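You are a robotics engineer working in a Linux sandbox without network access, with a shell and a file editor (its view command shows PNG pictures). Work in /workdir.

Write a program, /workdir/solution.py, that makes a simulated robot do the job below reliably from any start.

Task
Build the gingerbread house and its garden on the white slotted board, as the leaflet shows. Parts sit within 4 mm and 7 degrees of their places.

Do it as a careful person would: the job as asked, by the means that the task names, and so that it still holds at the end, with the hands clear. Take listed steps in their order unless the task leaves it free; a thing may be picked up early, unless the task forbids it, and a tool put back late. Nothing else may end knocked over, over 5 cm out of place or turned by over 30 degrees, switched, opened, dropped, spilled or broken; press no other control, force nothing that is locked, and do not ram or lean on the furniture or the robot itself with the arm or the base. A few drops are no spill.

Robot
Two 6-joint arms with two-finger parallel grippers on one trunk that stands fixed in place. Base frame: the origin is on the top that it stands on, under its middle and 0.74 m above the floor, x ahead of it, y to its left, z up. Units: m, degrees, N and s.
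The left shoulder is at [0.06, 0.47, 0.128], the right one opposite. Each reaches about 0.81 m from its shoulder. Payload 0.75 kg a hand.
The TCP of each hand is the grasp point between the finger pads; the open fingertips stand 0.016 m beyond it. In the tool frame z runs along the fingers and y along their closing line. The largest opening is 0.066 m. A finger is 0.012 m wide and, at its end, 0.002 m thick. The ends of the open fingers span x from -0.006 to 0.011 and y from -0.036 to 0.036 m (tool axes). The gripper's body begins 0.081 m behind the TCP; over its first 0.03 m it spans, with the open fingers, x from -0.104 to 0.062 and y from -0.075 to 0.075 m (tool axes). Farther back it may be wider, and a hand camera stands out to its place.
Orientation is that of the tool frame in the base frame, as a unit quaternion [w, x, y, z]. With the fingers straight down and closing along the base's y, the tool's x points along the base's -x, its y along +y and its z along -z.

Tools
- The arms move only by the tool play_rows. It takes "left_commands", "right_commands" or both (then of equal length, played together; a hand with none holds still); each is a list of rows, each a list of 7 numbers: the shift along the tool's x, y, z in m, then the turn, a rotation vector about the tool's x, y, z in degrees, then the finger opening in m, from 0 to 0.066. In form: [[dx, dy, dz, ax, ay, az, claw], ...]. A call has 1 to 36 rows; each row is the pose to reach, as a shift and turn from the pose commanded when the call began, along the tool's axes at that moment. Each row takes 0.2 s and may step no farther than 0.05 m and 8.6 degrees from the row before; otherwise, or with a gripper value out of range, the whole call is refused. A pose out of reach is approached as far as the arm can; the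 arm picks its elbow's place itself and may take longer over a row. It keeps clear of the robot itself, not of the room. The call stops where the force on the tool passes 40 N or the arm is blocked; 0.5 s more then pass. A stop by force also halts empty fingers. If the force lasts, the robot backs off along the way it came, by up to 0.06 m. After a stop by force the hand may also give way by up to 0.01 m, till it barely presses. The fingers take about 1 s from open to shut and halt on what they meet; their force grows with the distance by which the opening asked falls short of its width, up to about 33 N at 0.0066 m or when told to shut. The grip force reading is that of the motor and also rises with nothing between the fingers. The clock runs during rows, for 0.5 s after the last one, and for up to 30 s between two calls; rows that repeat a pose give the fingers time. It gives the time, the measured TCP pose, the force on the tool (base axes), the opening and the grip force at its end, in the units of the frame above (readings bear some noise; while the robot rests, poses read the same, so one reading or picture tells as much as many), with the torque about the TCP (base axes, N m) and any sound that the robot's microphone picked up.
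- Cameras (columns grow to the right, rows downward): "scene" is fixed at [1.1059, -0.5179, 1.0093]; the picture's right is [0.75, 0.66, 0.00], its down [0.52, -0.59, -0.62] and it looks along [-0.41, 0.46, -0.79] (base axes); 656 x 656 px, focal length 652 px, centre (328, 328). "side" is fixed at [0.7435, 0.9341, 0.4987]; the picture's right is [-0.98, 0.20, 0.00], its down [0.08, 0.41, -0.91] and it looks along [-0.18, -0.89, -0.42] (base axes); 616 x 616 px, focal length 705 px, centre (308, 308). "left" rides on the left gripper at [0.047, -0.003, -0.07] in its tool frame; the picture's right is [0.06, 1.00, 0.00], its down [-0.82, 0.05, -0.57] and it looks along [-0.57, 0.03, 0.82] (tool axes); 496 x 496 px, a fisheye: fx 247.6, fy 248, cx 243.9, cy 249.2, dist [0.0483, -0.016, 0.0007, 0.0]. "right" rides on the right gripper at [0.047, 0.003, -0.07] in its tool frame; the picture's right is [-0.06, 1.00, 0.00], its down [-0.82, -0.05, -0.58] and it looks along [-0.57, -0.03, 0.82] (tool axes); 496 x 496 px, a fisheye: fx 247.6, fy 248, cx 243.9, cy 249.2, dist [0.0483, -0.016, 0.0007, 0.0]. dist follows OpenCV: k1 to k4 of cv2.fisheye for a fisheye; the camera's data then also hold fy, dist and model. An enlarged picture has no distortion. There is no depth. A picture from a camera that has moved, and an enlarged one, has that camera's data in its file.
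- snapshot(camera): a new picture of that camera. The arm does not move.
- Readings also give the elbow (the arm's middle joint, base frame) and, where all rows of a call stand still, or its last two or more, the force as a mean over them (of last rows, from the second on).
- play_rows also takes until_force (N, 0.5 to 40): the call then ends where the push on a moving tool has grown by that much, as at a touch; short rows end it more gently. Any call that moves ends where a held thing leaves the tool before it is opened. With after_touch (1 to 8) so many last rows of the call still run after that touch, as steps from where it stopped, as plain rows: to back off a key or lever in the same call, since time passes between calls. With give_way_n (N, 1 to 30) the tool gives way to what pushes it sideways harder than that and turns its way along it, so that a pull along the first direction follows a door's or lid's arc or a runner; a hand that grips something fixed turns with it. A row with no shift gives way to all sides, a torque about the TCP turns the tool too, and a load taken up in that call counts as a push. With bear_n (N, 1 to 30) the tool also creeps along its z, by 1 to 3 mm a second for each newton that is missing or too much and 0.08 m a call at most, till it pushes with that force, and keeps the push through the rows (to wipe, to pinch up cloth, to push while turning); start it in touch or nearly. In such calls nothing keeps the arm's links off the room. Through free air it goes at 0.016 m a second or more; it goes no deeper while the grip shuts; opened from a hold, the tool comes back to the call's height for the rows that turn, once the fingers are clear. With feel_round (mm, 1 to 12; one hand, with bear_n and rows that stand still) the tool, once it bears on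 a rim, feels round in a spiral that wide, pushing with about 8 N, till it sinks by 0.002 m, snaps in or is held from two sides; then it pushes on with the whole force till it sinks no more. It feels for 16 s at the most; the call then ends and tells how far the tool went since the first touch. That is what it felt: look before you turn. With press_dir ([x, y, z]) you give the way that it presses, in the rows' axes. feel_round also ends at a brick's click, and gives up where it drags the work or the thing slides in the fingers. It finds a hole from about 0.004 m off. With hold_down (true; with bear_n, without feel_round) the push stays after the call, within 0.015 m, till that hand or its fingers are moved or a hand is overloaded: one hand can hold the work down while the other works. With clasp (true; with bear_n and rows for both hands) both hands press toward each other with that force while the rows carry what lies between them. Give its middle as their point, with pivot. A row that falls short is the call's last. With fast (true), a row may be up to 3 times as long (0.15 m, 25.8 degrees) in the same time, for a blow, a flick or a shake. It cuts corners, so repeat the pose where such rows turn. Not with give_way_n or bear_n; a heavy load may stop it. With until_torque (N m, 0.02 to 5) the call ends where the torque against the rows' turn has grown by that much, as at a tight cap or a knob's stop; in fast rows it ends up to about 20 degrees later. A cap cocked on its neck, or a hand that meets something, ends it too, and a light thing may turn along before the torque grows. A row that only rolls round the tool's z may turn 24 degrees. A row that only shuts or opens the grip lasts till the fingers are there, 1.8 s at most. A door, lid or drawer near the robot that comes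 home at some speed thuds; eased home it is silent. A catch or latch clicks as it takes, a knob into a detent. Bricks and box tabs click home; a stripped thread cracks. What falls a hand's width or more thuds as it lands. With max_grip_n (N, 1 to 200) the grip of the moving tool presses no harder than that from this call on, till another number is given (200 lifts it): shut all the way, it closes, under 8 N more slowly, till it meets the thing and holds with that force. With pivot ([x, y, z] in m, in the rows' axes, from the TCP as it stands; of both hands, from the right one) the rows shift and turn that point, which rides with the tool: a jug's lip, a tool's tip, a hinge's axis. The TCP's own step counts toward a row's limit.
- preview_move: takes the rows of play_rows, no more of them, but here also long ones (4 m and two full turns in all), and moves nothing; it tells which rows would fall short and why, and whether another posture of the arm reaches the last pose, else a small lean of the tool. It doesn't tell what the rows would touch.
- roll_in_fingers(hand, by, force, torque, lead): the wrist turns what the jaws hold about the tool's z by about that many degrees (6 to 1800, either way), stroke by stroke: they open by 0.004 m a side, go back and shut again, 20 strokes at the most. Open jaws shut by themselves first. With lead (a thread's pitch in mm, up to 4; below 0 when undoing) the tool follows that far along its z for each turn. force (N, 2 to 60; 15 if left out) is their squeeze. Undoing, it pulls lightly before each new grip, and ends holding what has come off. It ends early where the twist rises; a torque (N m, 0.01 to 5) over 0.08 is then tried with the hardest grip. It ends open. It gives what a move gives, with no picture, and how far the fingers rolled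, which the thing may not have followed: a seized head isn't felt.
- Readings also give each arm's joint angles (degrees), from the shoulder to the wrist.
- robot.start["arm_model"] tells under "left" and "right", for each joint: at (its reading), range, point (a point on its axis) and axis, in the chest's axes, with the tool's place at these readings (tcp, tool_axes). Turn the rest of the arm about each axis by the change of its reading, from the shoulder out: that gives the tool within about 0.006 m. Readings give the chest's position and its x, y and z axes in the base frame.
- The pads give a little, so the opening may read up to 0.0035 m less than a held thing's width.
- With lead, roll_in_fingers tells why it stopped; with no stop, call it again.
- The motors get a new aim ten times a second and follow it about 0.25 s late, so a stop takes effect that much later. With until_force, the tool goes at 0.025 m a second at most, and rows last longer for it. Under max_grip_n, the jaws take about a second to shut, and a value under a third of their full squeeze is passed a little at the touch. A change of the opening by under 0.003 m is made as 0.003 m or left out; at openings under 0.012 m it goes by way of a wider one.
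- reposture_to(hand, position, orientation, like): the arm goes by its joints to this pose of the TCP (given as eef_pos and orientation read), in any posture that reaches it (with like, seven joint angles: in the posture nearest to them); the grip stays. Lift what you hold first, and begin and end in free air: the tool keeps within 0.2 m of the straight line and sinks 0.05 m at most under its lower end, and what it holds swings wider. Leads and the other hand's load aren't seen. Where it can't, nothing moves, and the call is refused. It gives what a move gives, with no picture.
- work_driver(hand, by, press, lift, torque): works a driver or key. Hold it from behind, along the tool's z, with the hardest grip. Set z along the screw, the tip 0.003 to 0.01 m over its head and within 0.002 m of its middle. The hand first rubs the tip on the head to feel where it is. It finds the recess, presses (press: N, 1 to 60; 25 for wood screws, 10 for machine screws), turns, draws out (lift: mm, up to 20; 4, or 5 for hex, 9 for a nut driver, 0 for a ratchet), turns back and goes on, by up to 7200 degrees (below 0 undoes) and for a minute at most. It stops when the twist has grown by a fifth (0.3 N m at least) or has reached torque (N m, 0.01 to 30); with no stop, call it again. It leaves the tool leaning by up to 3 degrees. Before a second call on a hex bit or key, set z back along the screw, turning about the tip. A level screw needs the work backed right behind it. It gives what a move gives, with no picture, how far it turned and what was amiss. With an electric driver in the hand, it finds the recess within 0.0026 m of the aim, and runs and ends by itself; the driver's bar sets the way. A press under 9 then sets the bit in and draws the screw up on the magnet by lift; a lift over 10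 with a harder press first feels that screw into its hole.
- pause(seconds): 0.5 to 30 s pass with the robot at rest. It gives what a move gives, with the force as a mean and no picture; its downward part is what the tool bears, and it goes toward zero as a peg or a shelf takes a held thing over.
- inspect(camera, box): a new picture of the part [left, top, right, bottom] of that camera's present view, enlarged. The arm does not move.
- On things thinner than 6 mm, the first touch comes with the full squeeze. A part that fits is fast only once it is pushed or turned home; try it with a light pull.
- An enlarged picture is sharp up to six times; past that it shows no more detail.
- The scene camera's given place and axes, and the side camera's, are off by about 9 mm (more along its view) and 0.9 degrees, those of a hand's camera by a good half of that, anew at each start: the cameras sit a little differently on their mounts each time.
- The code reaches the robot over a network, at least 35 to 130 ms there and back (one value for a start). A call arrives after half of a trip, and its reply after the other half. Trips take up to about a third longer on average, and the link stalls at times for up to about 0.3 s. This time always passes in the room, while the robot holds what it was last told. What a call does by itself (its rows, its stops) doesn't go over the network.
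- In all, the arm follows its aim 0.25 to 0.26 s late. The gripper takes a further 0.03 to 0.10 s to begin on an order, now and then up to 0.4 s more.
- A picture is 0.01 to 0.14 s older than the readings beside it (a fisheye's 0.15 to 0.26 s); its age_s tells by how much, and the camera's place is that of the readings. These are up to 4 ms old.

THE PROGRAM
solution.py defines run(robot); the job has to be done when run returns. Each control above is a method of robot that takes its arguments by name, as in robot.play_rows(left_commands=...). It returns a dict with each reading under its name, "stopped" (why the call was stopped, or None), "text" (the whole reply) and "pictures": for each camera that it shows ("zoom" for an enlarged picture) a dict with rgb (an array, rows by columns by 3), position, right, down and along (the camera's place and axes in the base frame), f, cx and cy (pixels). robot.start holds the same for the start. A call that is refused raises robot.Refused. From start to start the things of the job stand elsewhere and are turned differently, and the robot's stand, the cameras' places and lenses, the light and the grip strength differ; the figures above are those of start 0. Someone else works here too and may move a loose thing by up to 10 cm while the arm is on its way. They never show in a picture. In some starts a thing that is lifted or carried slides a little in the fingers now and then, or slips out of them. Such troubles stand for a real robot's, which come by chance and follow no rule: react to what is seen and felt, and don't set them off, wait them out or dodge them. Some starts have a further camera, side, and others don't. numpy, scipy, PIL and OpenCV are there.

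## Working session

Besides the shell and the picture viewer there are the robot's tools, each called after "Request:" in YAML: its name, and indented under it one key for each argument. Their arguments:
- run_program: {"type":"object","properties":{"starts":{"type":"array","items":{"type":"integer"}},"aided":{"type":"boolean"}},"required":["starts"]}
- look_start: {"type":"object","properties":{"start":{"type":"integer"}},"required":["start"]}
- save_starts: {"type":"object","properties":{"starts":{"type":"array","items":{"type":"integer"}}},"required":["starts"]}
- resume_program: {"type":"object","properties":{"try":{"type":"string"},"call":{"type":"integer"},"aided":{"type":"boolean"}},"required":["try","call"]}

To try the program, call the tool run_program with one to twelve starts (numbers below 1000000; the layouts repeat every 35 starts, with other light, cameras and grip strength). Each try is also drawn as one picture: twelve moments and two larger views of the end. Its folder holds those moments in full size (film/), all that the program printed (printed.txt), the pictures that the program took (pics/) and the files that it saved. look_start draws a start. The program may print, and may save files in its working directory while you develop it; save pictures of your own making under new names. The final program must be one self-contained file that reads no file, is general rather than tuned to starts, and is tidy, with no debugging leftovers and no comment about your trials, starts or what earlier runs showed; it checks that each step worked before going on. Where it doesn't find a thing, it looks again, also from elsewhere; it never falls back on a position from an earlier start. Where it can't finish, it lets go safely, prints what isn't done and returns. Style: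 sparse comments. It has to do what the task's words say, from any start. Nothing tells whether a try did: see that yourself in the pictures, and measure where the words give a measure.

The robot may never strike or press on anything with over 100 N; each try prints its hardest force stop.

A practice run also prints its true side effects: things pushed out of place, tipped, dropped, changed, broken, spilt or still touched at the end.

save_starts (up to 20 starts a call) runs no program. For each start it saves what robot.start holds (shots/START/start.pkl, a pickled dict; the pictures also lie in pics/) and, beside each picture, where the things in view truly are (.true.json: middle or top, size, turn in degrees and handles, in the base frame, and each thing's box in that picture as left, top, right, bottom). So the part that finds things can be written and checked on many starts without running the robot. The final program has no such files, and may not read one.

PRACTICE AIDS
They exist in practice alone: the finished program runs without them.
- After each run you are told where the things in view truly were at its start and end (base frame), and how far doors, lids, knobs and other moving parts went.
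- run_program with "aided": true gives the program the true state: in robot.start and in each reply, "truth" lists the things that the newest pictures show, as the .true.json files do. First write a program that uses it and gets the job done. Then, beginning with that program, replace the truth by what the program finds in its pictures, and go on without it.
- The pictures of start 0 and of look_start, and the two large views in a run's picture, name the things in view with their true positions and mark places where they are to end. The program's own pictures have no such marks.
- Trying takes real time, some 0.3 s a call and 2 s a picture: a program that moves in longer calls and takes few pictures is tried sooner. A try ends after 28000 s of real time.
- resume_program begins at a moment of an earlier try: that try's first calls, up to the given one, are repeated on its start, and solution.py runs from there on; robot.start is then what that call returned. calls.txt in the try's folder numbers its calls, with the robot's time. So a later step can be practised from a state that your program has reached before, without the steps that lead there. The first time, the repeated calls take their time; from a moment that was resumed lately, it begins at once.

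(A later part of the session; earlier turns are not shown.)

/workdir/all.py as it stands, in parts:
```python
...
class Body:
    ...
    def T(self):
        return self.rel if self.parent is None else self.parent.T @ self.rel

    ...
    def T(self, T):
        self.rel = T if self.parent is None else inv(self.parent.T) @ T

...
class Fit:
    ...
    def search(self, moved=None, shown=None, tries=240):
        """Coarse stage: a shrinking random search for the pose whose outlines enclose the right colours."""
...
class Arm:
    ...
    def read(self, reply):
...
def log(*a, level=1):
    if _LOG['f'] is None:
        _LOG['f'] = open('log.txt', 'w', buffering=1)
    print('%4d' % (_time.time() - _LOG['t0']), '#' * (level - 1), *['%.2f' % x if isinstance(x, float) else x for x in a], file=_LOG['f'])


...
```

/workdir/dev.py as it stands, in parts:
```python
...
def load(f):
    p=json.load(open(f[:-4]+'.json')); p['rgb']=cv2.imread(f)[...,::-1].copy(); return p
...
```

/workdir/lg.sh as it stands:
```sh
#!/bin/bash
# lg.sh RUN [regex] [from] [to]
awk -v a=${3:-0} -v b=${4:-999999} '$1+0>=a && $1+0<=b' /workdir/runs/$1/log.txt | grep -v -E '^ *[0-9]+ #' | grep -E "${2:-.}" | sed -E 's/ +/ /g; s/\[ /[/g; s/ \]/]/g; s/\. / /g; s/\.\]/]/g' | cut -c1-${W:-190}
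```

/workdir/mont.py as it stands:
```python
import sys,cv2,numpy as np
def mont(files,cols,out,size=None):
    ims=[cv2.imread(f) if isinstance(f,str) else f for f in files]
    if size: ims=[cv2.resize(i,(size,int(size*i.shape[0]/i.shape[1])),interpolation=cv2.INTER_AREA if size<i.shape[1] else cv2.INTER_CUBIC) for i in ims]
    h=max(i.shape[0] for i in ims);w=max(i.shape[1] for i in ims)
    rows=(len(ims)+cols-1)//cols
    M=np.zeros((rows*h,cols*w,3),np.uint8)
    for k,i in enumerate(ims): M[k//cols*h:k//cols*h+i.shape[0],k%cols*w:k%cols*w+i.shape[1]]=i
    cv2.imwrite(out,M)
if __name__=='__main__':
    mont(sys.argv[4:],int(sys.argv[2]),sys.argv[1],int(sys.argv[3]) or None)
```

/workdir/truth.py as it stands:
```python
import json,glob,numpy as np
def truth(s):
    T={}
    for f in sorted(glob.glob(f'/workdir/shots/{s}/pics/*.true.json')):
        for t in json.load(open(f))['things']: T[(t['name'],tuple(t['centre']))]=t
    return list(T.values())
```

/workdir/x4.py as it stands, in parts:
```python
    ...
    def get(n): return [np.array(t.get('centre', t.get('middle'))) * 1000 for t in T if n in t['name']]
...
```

View /workdir/v/a.png

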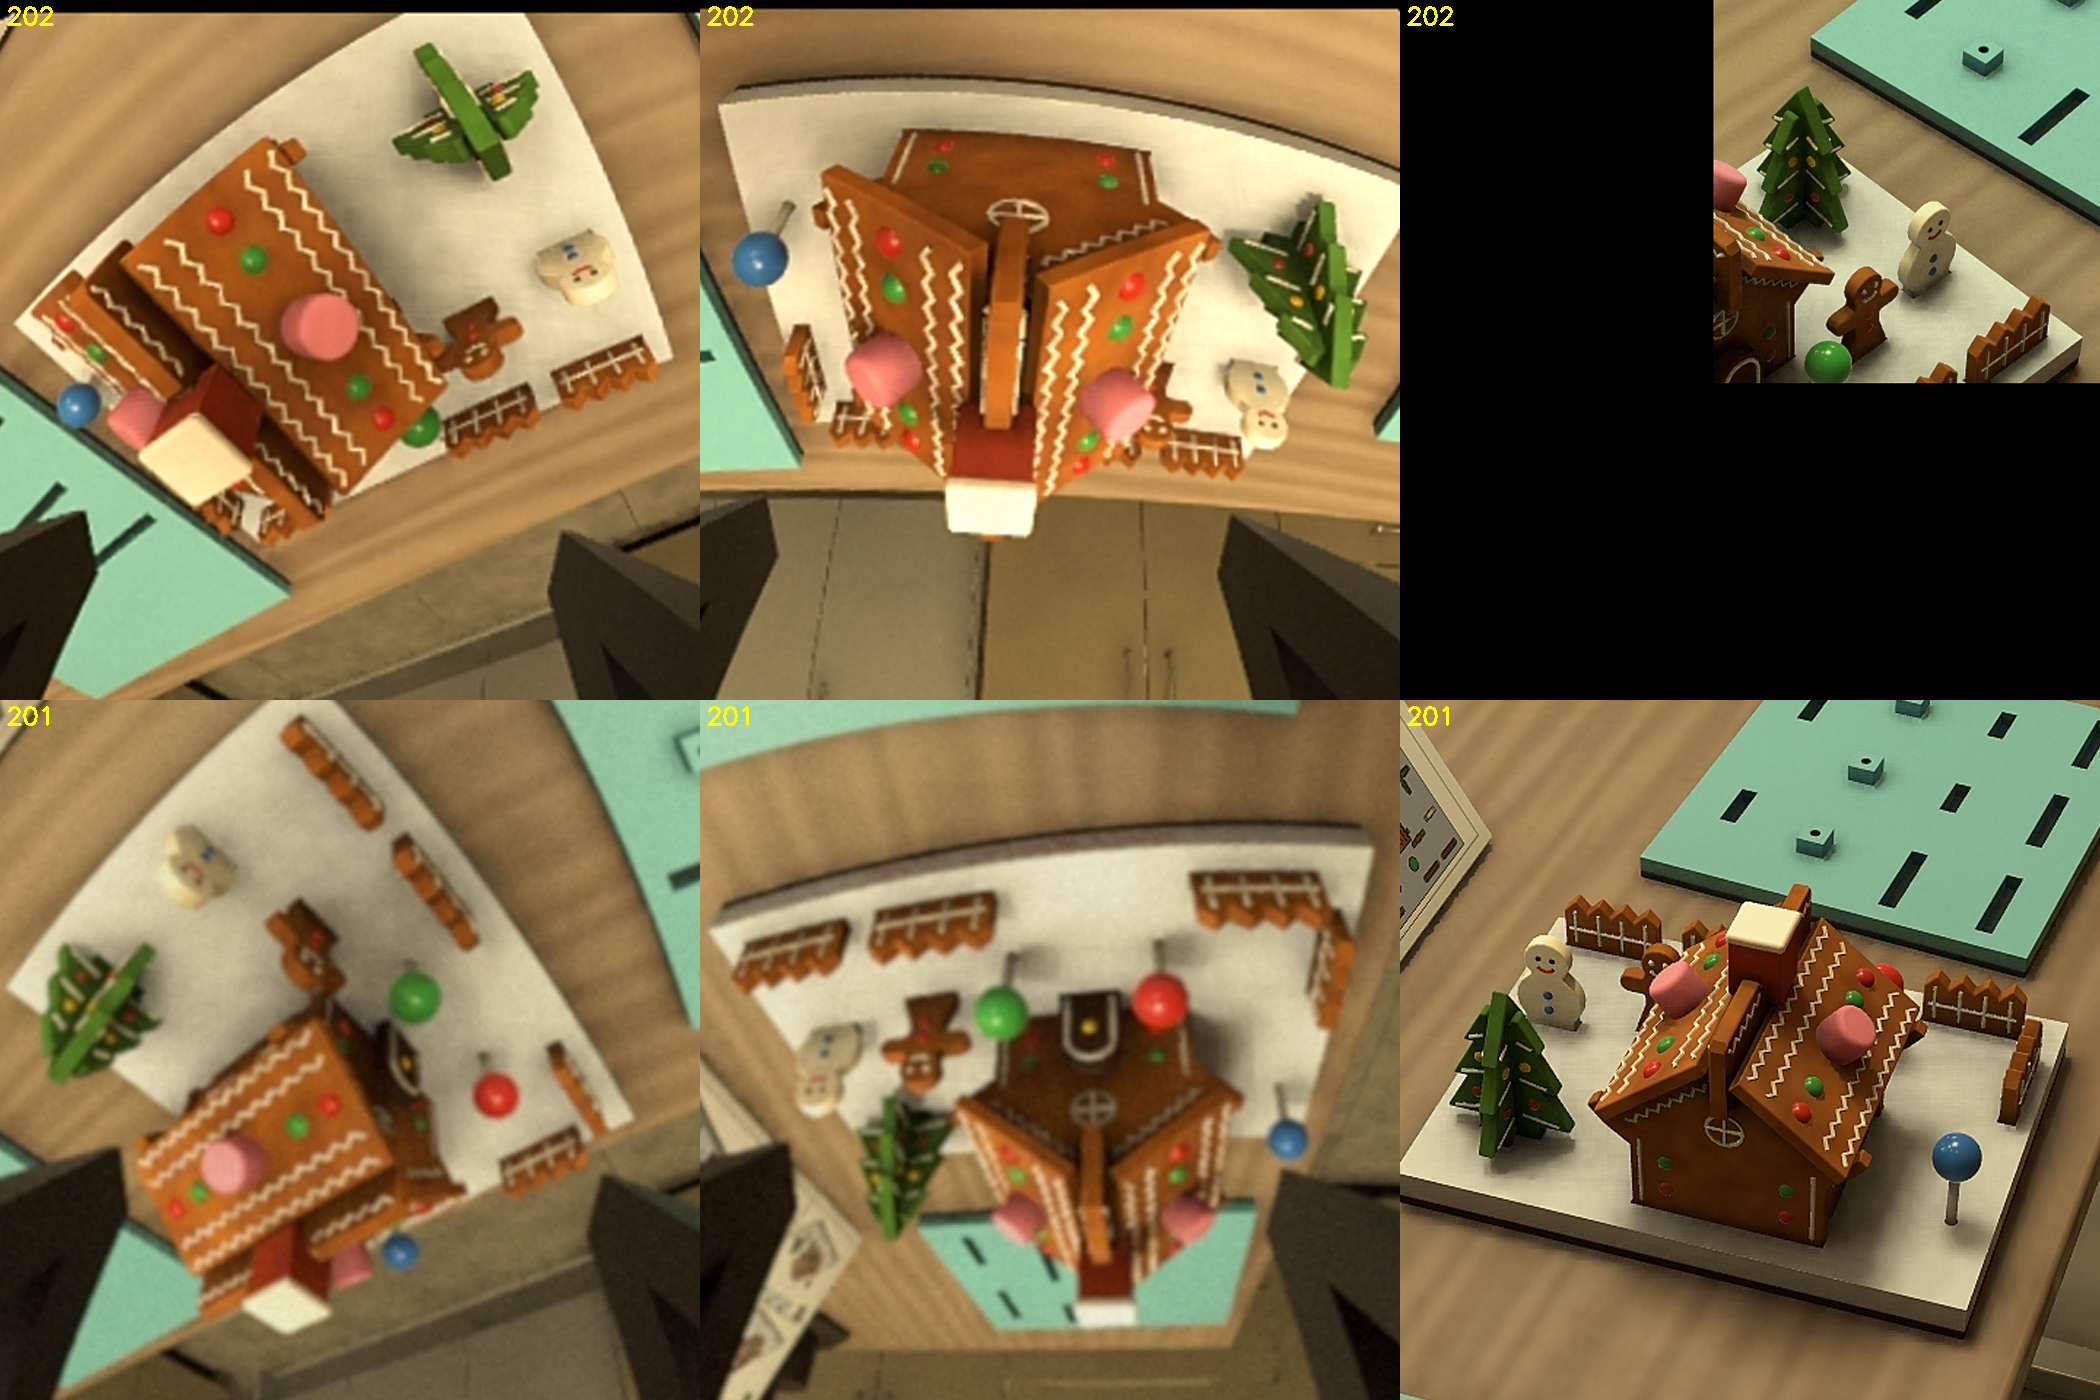

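```bash
cd /workdir && timeout 550 python3 t45.py $(ls runs | grep -E '^02[12]_')
```

```text
185 (0.9 -1.2) | r152 t14,0 r-89 | r162 t14,-30 r-89 (1.0 -0.9) (1.3 -1.0) | l160 t30,-14 r9 | r28 t14,0 r89 (0.9 -1.3) (0.9 -1.3)
186 (-1.4 -0.8) | r189 t14,0 r-89 | r198 t14,-16 r-175 (2.9 -5.4) | r17 t14,-16 r-89 (4.3 -5.4) (3.5 -3.5) (3.5 -3.5) | l200 t13,-16 r90 (3.5 -3.5) (3.6 -3.4) (3.6 -3.4) (3.6 -3.4)
187 (1.2 -0.1) | r169 t14,0 r89 | r176 t30,0 r-179 | l17 t14,0 r89 | l17 t14,-16 r-89 (2.1 0.2) (1.3 0.1) | l171 t13,-16 r90 (1.5 -0.2)
188 (-0.1 -0.1) (-0.1 -0.1) | r139 t30,-14 r9 | r149 t29,0 r0 (-2.0 1.0) (-2.0 1.2) | l134 t14,0 r89 (-1.6 1.0)
189 (0.1 0.6) (0.1 0.7) | r147 t0,0 r89 | r156 t30,0 r-179 | l17 t0,0 r89 (-2.6 2.1) (-2.1 2.0) | l164 t14,0 r89 (-2.4 1.5) (-2.4 1.5) (-2.3 1.5)
191 (-0.0 0.7) (-0.1 0.6) | r197 t13,0 r0 | r207 t30,-14 r-90 (0.1 0.4)
193 (1.3 -1.8) (1.3 -1.9) (1.3 -1.9) | r174 t13,0 r0 | r174 t13,-16 r90 | r183 t13,-16 r90 (0.1 -1.2) (2.8 -0.1) (2.9 -0.1) (2.9 -0.1) | l201 t14,0 r89 (3.1 -0.1) (3.1 -0.1) (3.1 -0.1)
196 (-0.6 -0.4) | r146 t13,0 r0 | r146 t45,11 r-16 | l18 t13,0 r0 (-2.6 1.7) (-0.7 1.0) (-0.7 1.0) (-0.7 1.0) | l145 t14,0 r89 (-0.4 1.3) (-0.7 1.0) (-0.7 1.0) (-0.7 1.0)
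197 (0.7 0.5) | r148 t14,0 r-89 (-0.3 -1.0) | r159 t30,-14 r-170 | l17 t0,0 r180 (-0.0 -0.1) (0.4 0.2) (0.4 0.1) (0.4 0.1) | l166 t30,-14 r9 | r26 t14,16 r-4 (0.2 -0.0) (0.2 -0.1) (0.2 -0.1)
198 (-0.7 -0.0) | r164 t13,0 r0 | r176 t30,0 r-179 | l18 t13,0 r0 (-0.4 0.0) (-0.7 -0.6) (-0.7 -0.6) | l202 t14,0 r89 (-0.8 -0.7) (-0.8 -0.7)
199 (0.0 0.0) | r190 t29,0 r0 | r200 t30,-14 r9 | l17 t-11,16 r89 | r12 t29,-27 r17 | r12 t45,-21 r-152 (0.2 0.3) (0.2 0.0) (0.3 0.0) | l122 t14,0 r89 (0.1 -0.1) (0.1 -0.1)
200 (-0.5 0.0) | r157 t13,0 r0 | r164 t14,-16 r4 | l18 t0,-16 r-90 (-0.3 0.0) (1.9 -0.1) | l143 t13,-16 r90 (1.9 -0.1)
201 (-0.5 -0.3) | r190 t14,-16 r4 | r200 t45,0 r-179 (1.7 -3.9) | l23 t0,-16 r-90 | l17 t0,0 r0 (2.7 -2.9) (2.4 -3.6) (2.3 -3.7) | l183 t14,0 r89 (2.2 -3.3) (2.2 -2.8) (2.2 -2.8)
202 (0.1 0.1) | r196 t13,0 r0 | r206 t30,-14 r-170 | l23 t0,-17 r0 (4.6 -4.5) (4.9 -3.6) (5.0 -3.6) | l158 t13,-16 r90 (5.0 -3.7)
203 (-2.1 -0.3) | r158 t14,0 r-89 | r171 t30,-14 r9 (-1.7 -0.8)
```

```bash
cd /workdir && W=200 ./lg.sh 022_start203 'PUSH|pushed|bench|TROUBLE|FETCH notched|step8' | tail -32; cat dev.py | head -60; cat sim.py; python3 - <<'E'
import json,glob,os
seen={}
for f in glob.glob('shots/*/pics/*scene*.true.json'):
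    n=int(f.split('/')[1]); T=json.load(open(f)); T=T['things'] if isinstance(T,dict) and 'things' in T else T
    b=[t for t in T if 'board' in t['name']][0]
    seen[n%35]=([round(v*1000) for v in b.get('centre',b.get('middle'))[:2]],b.get('yaw',b.get('turn')))
print(sorted(seen.items()))
E
```

```text
 250 PUSH garden rack [509.1 489.3 0 0 0 -8.9] to [478.9 489.7 0 0 0 -5] 1.58 ('left', array([110., 48]), array([18.8, 0 , 179]), array([-33.51, 8.94]))
 265 pushed [-33.51 8.94] [-34.16 9.72 0.83] [15.8, 0.9, -0.4]
 327 PUSH house rack [506.9 -284.5 0 0 0 1.9] to [465 -449.7 0 0 0 0.5] 2.76 ('right', array([40.5, 140]), array([24.3, 2.4, -90.9]), array([-38.7, -166]))
 356 pushed [-38.7 -166] [-42.15 -158.31 -0.09] [8.6, 12.0, -4.2]
 365 PUSH board [516.2 29.7 0 -0 -0 -101.1] to [469.7 -130 0 -0 -0 -101.1] 2.63 ('left', array([-135., 10]), array([14.1, -35.3, 83.1]), array([-48.91, -158.94]))
 393 pushed [-48.91 -158.94] [-43.65 -154.94 1.56] [-6.7, 14.9, 2.3]
 400 CHECKPOINT bench_right call 114 cpu 51 robot t 234.60
 932 CHECKPOINT step8 call 301 cpu 81 robot t 592.50
 996 PUSH board [480.8 -125.2 0 -0 -0 -97.6] to [454 190 0 -0 -0 -101.1] 0.91 ('right', array([135., 30]), array([11 , -11 , -89.5]), array([-20.31, 156.84]))
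1020 pushed [-20.31 156.84] [-13.57 146.48 -0.11] [-8.5, -14.8, 1.8]
1027 PUSH board [477.7 20.1 0 -0 -0 -100.6] to [454 190 0 -0 -0 -101.1] 9.92 ('right', array([135., 30]), array([-16.6, -29.8, 4.5]), array([22.61, 170.02]))
1048 pushed [22.61 170.02] [34.9 158.31 -0.79] [-10.3, -17.0, 1.0]
1054 PUSH board [494.9 177 0 -0 -0 -91.1] to [454 190 0 -0 -0 -101.1] inf []
1054 CHECKPOINT bench_left call 350 cpu 91 robot t 682.40
1054 PUSH board [494.9 177 0 -0 -0 -91.1] to [454 190 0 -0 -0 -101.1] inf []
1062 FETCH notched tree inf inf [-24 0 27.5] tilt 50.00
1062 TROUBLE step Interrupted('the notched tree cannot be brought to its place') call 351 at ['step', 'fetch']
1069 PUSH board [495.1 177.1 0 -0 -0 -91.1] to [454 190 0 -0 -0 -101.1] inf []
1070 FETCH notched tree inf inf [-24 0 27.5] tilt 50.00
1070 TROUBLE step Interrupted('the notched tree cannot be brought to its place') call 355 at ['step', 'fetch']
1077 PUSH board [495.2 177.2 0 -0 -0 -91.1] to [454 190 0 -0 -0 -101.1] inf []
1079 FETCH notched tree inf inf [-24 0 27.5] tilt 50.00
1079 TROUBLE step Interrupted('the notched tree cannot be brought to its place') call 359 at ['step', 'fetch']
1087 PUSH board [495.2 177.2 0 -0 -0 -91.1] to [454 190 0 -0 -0 -101.1] inf []
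1088 FETCH notched tree inf inf [-24 0 27.5] tilt 50.00
1088 TROUBLE step Interrupted('the notched tree cannot be brought to its place') call 363 at ['step', 'fetch']
1097 PUSH board [495.2 177.2 0 -0 -0 -91.1] to [454 190 0 -0 -0 -101.1] inf []
1098 FETCH notched tree inf inf [-24 0 27.5] tilt 50.00
1098 TROUBLE step Interrupted('the notched tree cannot be brought to its place') call 367 at ['step', 'fetch']
1109 PUSH board [495.2 177.3 0 -0 -0 -91.1] to [454 190 0 -0 -0 -101.1] inf []
1110 FETCH notched tree inf inf [-24 0 27.5] tilt 50.00
1110 TROUBLE step Interrupted('the notched tree cannot be brought to its place') call 371 at ['step', 'fetch']
import os
os.environ['OMP_NUM_THREADS']=os.environ['OPENBLAS_NUM_THREADS']='1'
import glob,json,pickle,time,sys
_src=''.join(open(f).read() for f in sorted(glob.glob('/workdir/src/[a-y]_*.py')))+open('/workdir/src/z_debug.txt').read()
open('/workdir/all.py','w').write(_src)
exec(compile(_src,'/workdir/all.py','exec'))
_LOG['f']=sys.stdout; _LOG['save']=False
from mont import mont
from truth import truth
def load(f):
    p=json.load(open(f[:-4]+'.json')); p['rgb']=cv2.imread(f)[...,::-1].copy(); return p
def start(s): return pickle.load(open(f'/workdir/shots/{s}/start.pkl','rb'))
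def true_world(s):
    T=truth(s); b=[t for t in T if 'board' in t['name']][0]
    board=Body('board',at(b['centre'][0]*1e3,b['centre'][1]*1e3,0,b['yaw'])); B=[board]
    for rack,(k1,k2) in (('house rack',('door','ridge')),('garden rack',('notched tree','pointed tree'))):
        P=[np.array([t for t in T if k in t['name']][0]['centre'][:2])*1e3 for k in (k1,k2)]
        Q=[dict(RACK_SEATS[rack])[k][:2,3] for k in (k1,k2)]
        yaw=np.arctan2(*(P[1]-P[0])[::-1])-np.arctan2(*(Q[1]-Q[0])[::-1]); R=turn(2,yaw)
        c=(P[0]+P[1])/2-R[:2,:2]@(Q[0]+Q[1])/2
        r=Body(rack,shift(*c)@R); B.append(r)
        B+=[Body(k,r.T@S,r) for k,S in RACK_SEATS[rack] if k in TAB]
    return B
def rpose(r,h):
    q=r[h+'_orientation']; T=shift(*np.array(r[h+'_eef_pos'])*1e3); T[:3,:3]=Rotation.from_quat([*q[1:],q[0]]).as_matrix(); return T
_s=start(0); camera_pose_rel=inv(rpose(_s,'right'))@camera_pose(_s['pictures']['right'])
def rec(run,n):
    d=pickle.load(open(glob.glob(f'/workdir/runs/{run}*/rec%03d.pkl'%n)[0],'rb')); V=[]
    for v in d['views']:
        p=dict(rgb=cv2.imdecode(v['jpg'],1)[...,::-1],f=v['f'][0],fy=v['f'][1],cx=v['c'][0]+.5,cy=v['c'][1]+.5,dist=v['dist'],model='fisheye' if v['dist'] is not None else None)
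        S=[Body('arm',T,None,(FINGERS+PALM+LINKS)[i]) for T,i,m in v.get('shade',())]
        for b,x in zip(S,v.get('shade',())): b.margin=x[2]
        if 'shade' not in v and v['dist'] is not None: S=[Body('arm',v['T']@inv(camera_pose_rel)@shift(y=s*33),None,f) for s,f in zip((1,-1),FINGERS)]
        V.append(View(p,Body('camera',v['T']),S))
    B=[Body(k,T) for k,T in d['things']]; A=[]
    for T,w,*_ in d['arms'].values():
        A+=[Body('finger',T@shift(y=s*w/2),None,f) for s,f in zip((1,-1),FINGERS)]+[Body('palm',T,None,p) for p in PALM[1:]]
    return V,B,A,d
# kinematic dry run: sim.py START | checkpoint.pkl
from dev import *
class Fake:
    class Refused(Exception): pass
    def __init__(s,n): s.start=start(n)
def perfect(job):
    rows=[0]
    class F:
        sound=True; views=[0,0]
        def share(s,*a,**k): return 1.
        def seen(s,*a,**k): return 99
    job.observe=lambda *a:F(); job.glance=job.overview=job.zoom=lambda *a:None; job.robot.n=0; job.lost=[]
    def lose(p):
        if p.parent is None:
            T=p.T; d=T[:3,2]*[1,1,0]
            if p.kind in LOLLIPOPS: p.T=shift(*apply(T,(0,0,STICK))[:2],BALL)@turn(2,np.arctan2(d[1],d[0]))@turn(1,rad(80.3))@shift(z=-STICK)
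            else: p.T=shift(*T[:2,3])@turn(2,yaw_of(T))
    job.lose=lose; job.hunt=lambda *a:None; job.tell_sides=job.audit=lambda *a:None; job.inspect=job.withdraw; job.persist=lambda f,*a:f(*a)
    for arm in job.arms.values():
        def follow(path,opening=None,touching=False,force=None,arm=arm):
            if not touching:
                c=room(arm,np.array(path),job.others(arm.held),arm.width if opening is None else opening,5,arm.held)[3:]
                if len(c) and c.min()<0: print('      TOUCH %.1f'%c.min(),c.argmin(),len(c),traceback.extract_stack()[-3].name)
            rows[0]+=len(path); arm.locate(np.array(path[-1])); arm.aim=arm.q
            if opening is not None: arm.opening=opening; arm.width=arm.width if arm.held else opening
        def grip(o,arm=arm,**k): arm.width=o if o else sys._getframe(1).f_locals.get('width',0); arm.opening=o
        arm.follow=follow; arm.grip=grip; arm.in_step=True
    return rows
import dev
_log=dev.log
def _flog(*a,level=1):
    if level==1 and str(a[0])[:2]!='  ' and a[0]!='RESULT' or a[0]=='  detour': _log(*a)
dev.log=_flog
for a in sys.argv[1:]:
    print('=====',a)
    if a.isdigit():
        job=Job(Fake(int(a))); B=job.things=true_world(int(a)); B.append(Body('leaflet',at(min(300,B[0].T[0,3]-160),0)))
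        h,g=[job.named(k)[0] for k in RACK_SEATS]
        B+=[Body('roof',h.T@at(90,-70,14,70),h),Body('roof',h.T@at(110,80,14,10),h),Body('chimney',h.T@at(20,-40,14,30),h),Body('blue lollipop',g.T@at(-26,0,5),g),
            Body('red lollipop',g.T@at(0,170,2.7,100)@turn(1,rad(81))),Body('green lollipop',g.T@at(-130,0,2.7,10)@turn(1,rad(-81)))]
        job.home={b:b.T for b in job.named(*BASES)}
    else: job=restore(Counter(Fake(0)),a)
    rows=perfect(job); job.sits=lambda p,S: astray(p,job.named('board')[0].T@S)[0]<9
    if os.environ.get('FAST'):
        def step(arm,steps):
            i=job.open_steps(steps)[0]; k,S=STEPS[i]; b=job.named('board')[0]
            if i in (0,9): print('   AT', round(float(miss(b.T,job.benches[arm]))), tw(b.T)[[0,1,5]]-tw(job.benches[arm])[[0,1,5]])
            p=([p for p in job.named(k) if p not in job.built.values()]+[Body(k,S)])[0]; p.parent,p.rel=b,S; job.built[i]=p
        job.step=step
    try: job.work()
    except Exception: print(traceback.format_exc()[-700:])
    print('rows',rows,[round(float(miss(b.T,job.home[b]))) for b in job.home])
[(0, ([554, 58], -12.0)), (1, ([426, -12], 94.0)), (2, ([480, -29], 94.0)), (3, ([515, -19], 92.0)), (4, ([460, -23], 87.0)), (5, ([530, 40], 90.0)), (6, ([521, -18], 90.0)), (7, ([524, 43], -8.0)), (8, ([465, -5], 90.0)), (9, ([530, 40], 90.0)), (10, ([500, 21], 10.0)), (11, ([531, 2], 91.0)), (12, ([511, 44], 87.0)), (13, ([454, -16], -176.0)), (14, ([512, 39], -92.0)), (15, ([519, 2], -168.0)), (16, ([539, 49], 87.0)), (17, ([530, 40], 90.0)), (18, ([488, -1], 94.0)), (19, ([456, -22], -166.0)), (20, ([499, 26], -167.0)), (21, ([453, -2], 91.0)), (22, ([493, 29], 9.0)), (23, ([479, -32], 91.0)), (24, ([490, 61], -172.0)), (25, ([505, 33], 87.0)), (26, ([495, 19], -179.0)), (27, ([530, 40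], 90.0)), (28, ([519, 35], -101.0)), (29, ([480, -10], 90.0)), (30, ([533, 27], 88.0)), (31, ([489, -7], -87.0)), (32, ([532, -18], 170.0)), (33, ([516, 64], 3.0)), (34, ([507, 45], 90.0))]
```

```bash
cd /workdir && cat > t46.py <<'E'
import re,sys,numpy as np
for run in sys.argv[1:]:
    L=open(f'runs/{run}/log.txt').read().split('\n'); out=[]
    for l in L:
        m=re.search(r"PUSH board \[(.*?)\] to \[(.*?)\] ([\d.]+) \('(\w+)', array\(\[(.*?)\]\), array\(\[(.*?)\]\), array\(\[(.*?)\]",l)
        if m:
            a=np.array(m[1].split(),float)[[0,1,5]]; b=np.array(m[2].split(),float)[[0,1,5]]; s=eval(m[7])
            out.append('%d,%d,%d>%s%.0f(%d,%d)'%(*a,m[4][0],float(m[3]),*s))
        m=re.search(r'bench (\w+) (\S+) \[(.*?)\]',l)
        if m: b=np.array(m[3].split(),float)[[0,1,5]]; out.append('B%.1f[%d,%d]'%(float(m[2]),*b[:2]))
        if 'CHECKPOINT bench' in l: out.append('#')
    print(run[-3:],' '.join(out))
E
python3 t46.py $(ls runs | grep -E '^02[12]_'); cat simall.sh; grep -h "gripped" runs/022_start19*/log.txt | awk '{print $2}' | awk '$1>15 && $1<24' | sort -n | uniq -c | head -30
```

```text
185 B2.7[454,-110] B3.0[462,190] 515,25,10>l7(-35,-144) 480,-103,3>r6(-29,7) 470,-104,3>r6(-16,3) 462,-105,3>r3(-6,-16) # 461,-115,6>r2(7,152) 469,27,10>r3(-13,162) # 465,179,13>l4(45,-154) 491,30,5>r3(26,-9)
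186 B3.5[435,-190] B2.9[443,190] 522,8,90>l4(-87,-197) 477,-14,90>l4(-37,-176) 451,-185,90>r1(-16,-4) # 442,-188,89>r2(0,189) 443,-8,92>r2(1,198) 440,179,97>r3(-7,15) # 441,191,95>l3(89,-179)
187 B3.6[425,-150] B2.7[437,190] 506,35,88>l2(-78,-186) 446,-144,91>r1(-22,-10) # 426,-147,87>r1(7,168) 436,13,89>r3(2,176) 430,179,95>l4(15,8) 438,180,93>l2(-7,15) # 435,192,90>l4(71,-156)
188 B3.3[425,-170] B3.0[425,110] 452,-23,-175>l2(-27,-146) 438,-165,-173>r2(-14,-8) # 430,-168,-175>r5(-4,139) 417,-39,-173>r5(-10,148) # 415,104,-178>l2(31,-130)
189 B3.1[441,-110] B2.8[437,190] 506,36,-91>l2(-68,-144) # 449,-104,-89>r1(-8,146) 454,34,-91>r5(-3,156) 445,179,-87>l2(-7,15) # 443,186,-89>l4(67,-149)
190 B4.0[500,-210] B3.0[452,150]
191 B2.8[445,-190] B3.8[474,210] 550,42,87>l2(-51,-116) 511,-62,87>l4(-65,-127) # 458,-184,87>r1(10,197) 460,3,92>r4(2,207) #
193 B3.9[425,-170] B2.4[425,190] 484,-4,93>l1(-30,-82) 463,-76,92>r7(-36,-94) 440,-154,95>r3(-19,-10) # 426,-159,94>r1(-5,174) 407,16,97>r2(4,174) 410,6,97>r1(4,183) # 425,188,96>l2(64,-191)
196 B3.3[425,-170] B3.9[425,130] 464,-9,91>l2(-39,-161) # 433,-162,90>r1(-1,146) 432,-16,92>r4(-5,146) 409,128,99>l3(17,3) # 421,130,96>l1(52,-135)
197 B2.9[450,-110] B2.8[455,190] 497,28,8>l3(-38,-140) 465,-105,6>r5(-15,-1) # 456,-107,5>r2(9,148) 468,31,8>r4(-16,158) 444,175,11>l2(2,17) # 442,184,9>l5(34,-162) 471,27,9>r3(26,4)
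198 B3.3[425,-170] B3.5[430,170] 467,-37,91>l3(-46,-131) # 433,-158,91>r1(-5,164) 425,-6,95>r2(-8,176) 413,162,95>l3(18,2) # 425,161,91>l2(37,-198)
199 B2.9[455,-210] B3.2[477,170] 503,46,-171>l2(-28,-127) 481,-73,-173>r6(-27,-136) 466,-195,-166>r3(4,-20) 465,-205,-167>r2(-13,-10) # 456,-209,-170>r8(-22,188) 451,-29,174>r8(30,198) 467,162,-179>l7(17,-2) 474,159,-177>r6(0,12) 474,163,-177>r8(0,12) # 474,165,-176>l1(20,-120)
200 B3.0[425,-150] B3.6[441,170] 502,33,86>l2(-81,-181) 436,-142,89>r2(-13,-5) # 427,-143,87>r0(7,156) 429,5,91>r2(4,164) 427,162,91>l3(16,7) # 438,161,88>l5(54,-133)
201 B3.7[455,-190] B3.1[450,190] 497,10,-178>l10(-3,-204) 486,-184,171>r5(-34,14) 462,-182,174>r3(-8,-14) # 460,-191,177>r6(0,190) 463,-10,179>r5(-7,200) 438,173,-166>l5(-5,22) 436,186,-170>l4(14,9) # 447,187,-172>l3(62,-172)
202 B3.8[445,-210] B3.8[452,190] 519,41,89>l1(-34,-126) 494,-76,89>l8(-52,-132) 456,-200,89>r2(-13,-6) # 447,-203,90>r1(-1,196) 439,-16,95>r4(-8,206) 434,181,95>l2(20,11) # 446,181,92>l4(69,-141)
203 B3.5[469,-130] B3.8[454,190] 516,29,-101>l3(-48,-158) # 480,-125,-97>r1(-20,156) 477,20,-100>r10(22,170) #
#!/bin/bash
# simall.sh cp... : dry runs, two at a time
printf '%s\n' "$@" | xargs -P2 -I{} sh -c 'python3 sim.py {} > v/sim_$(echo {} | tr "/" "_").txt 2>&1'
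for a in "$@"; do grep -h -E "${G:-=====|rows|Error|Interrupted:|Awkward:|Failed:|TOUCH|ASIDE|FETCH.*(lolli|chim)|bench}" v/sim_$(echo $a | tr "/" "_").txt | sed -E 's/ +/ /g; s/ lollipop//; s/\. / /g; s/\[ /[/g' | cut -c1-110; done
```

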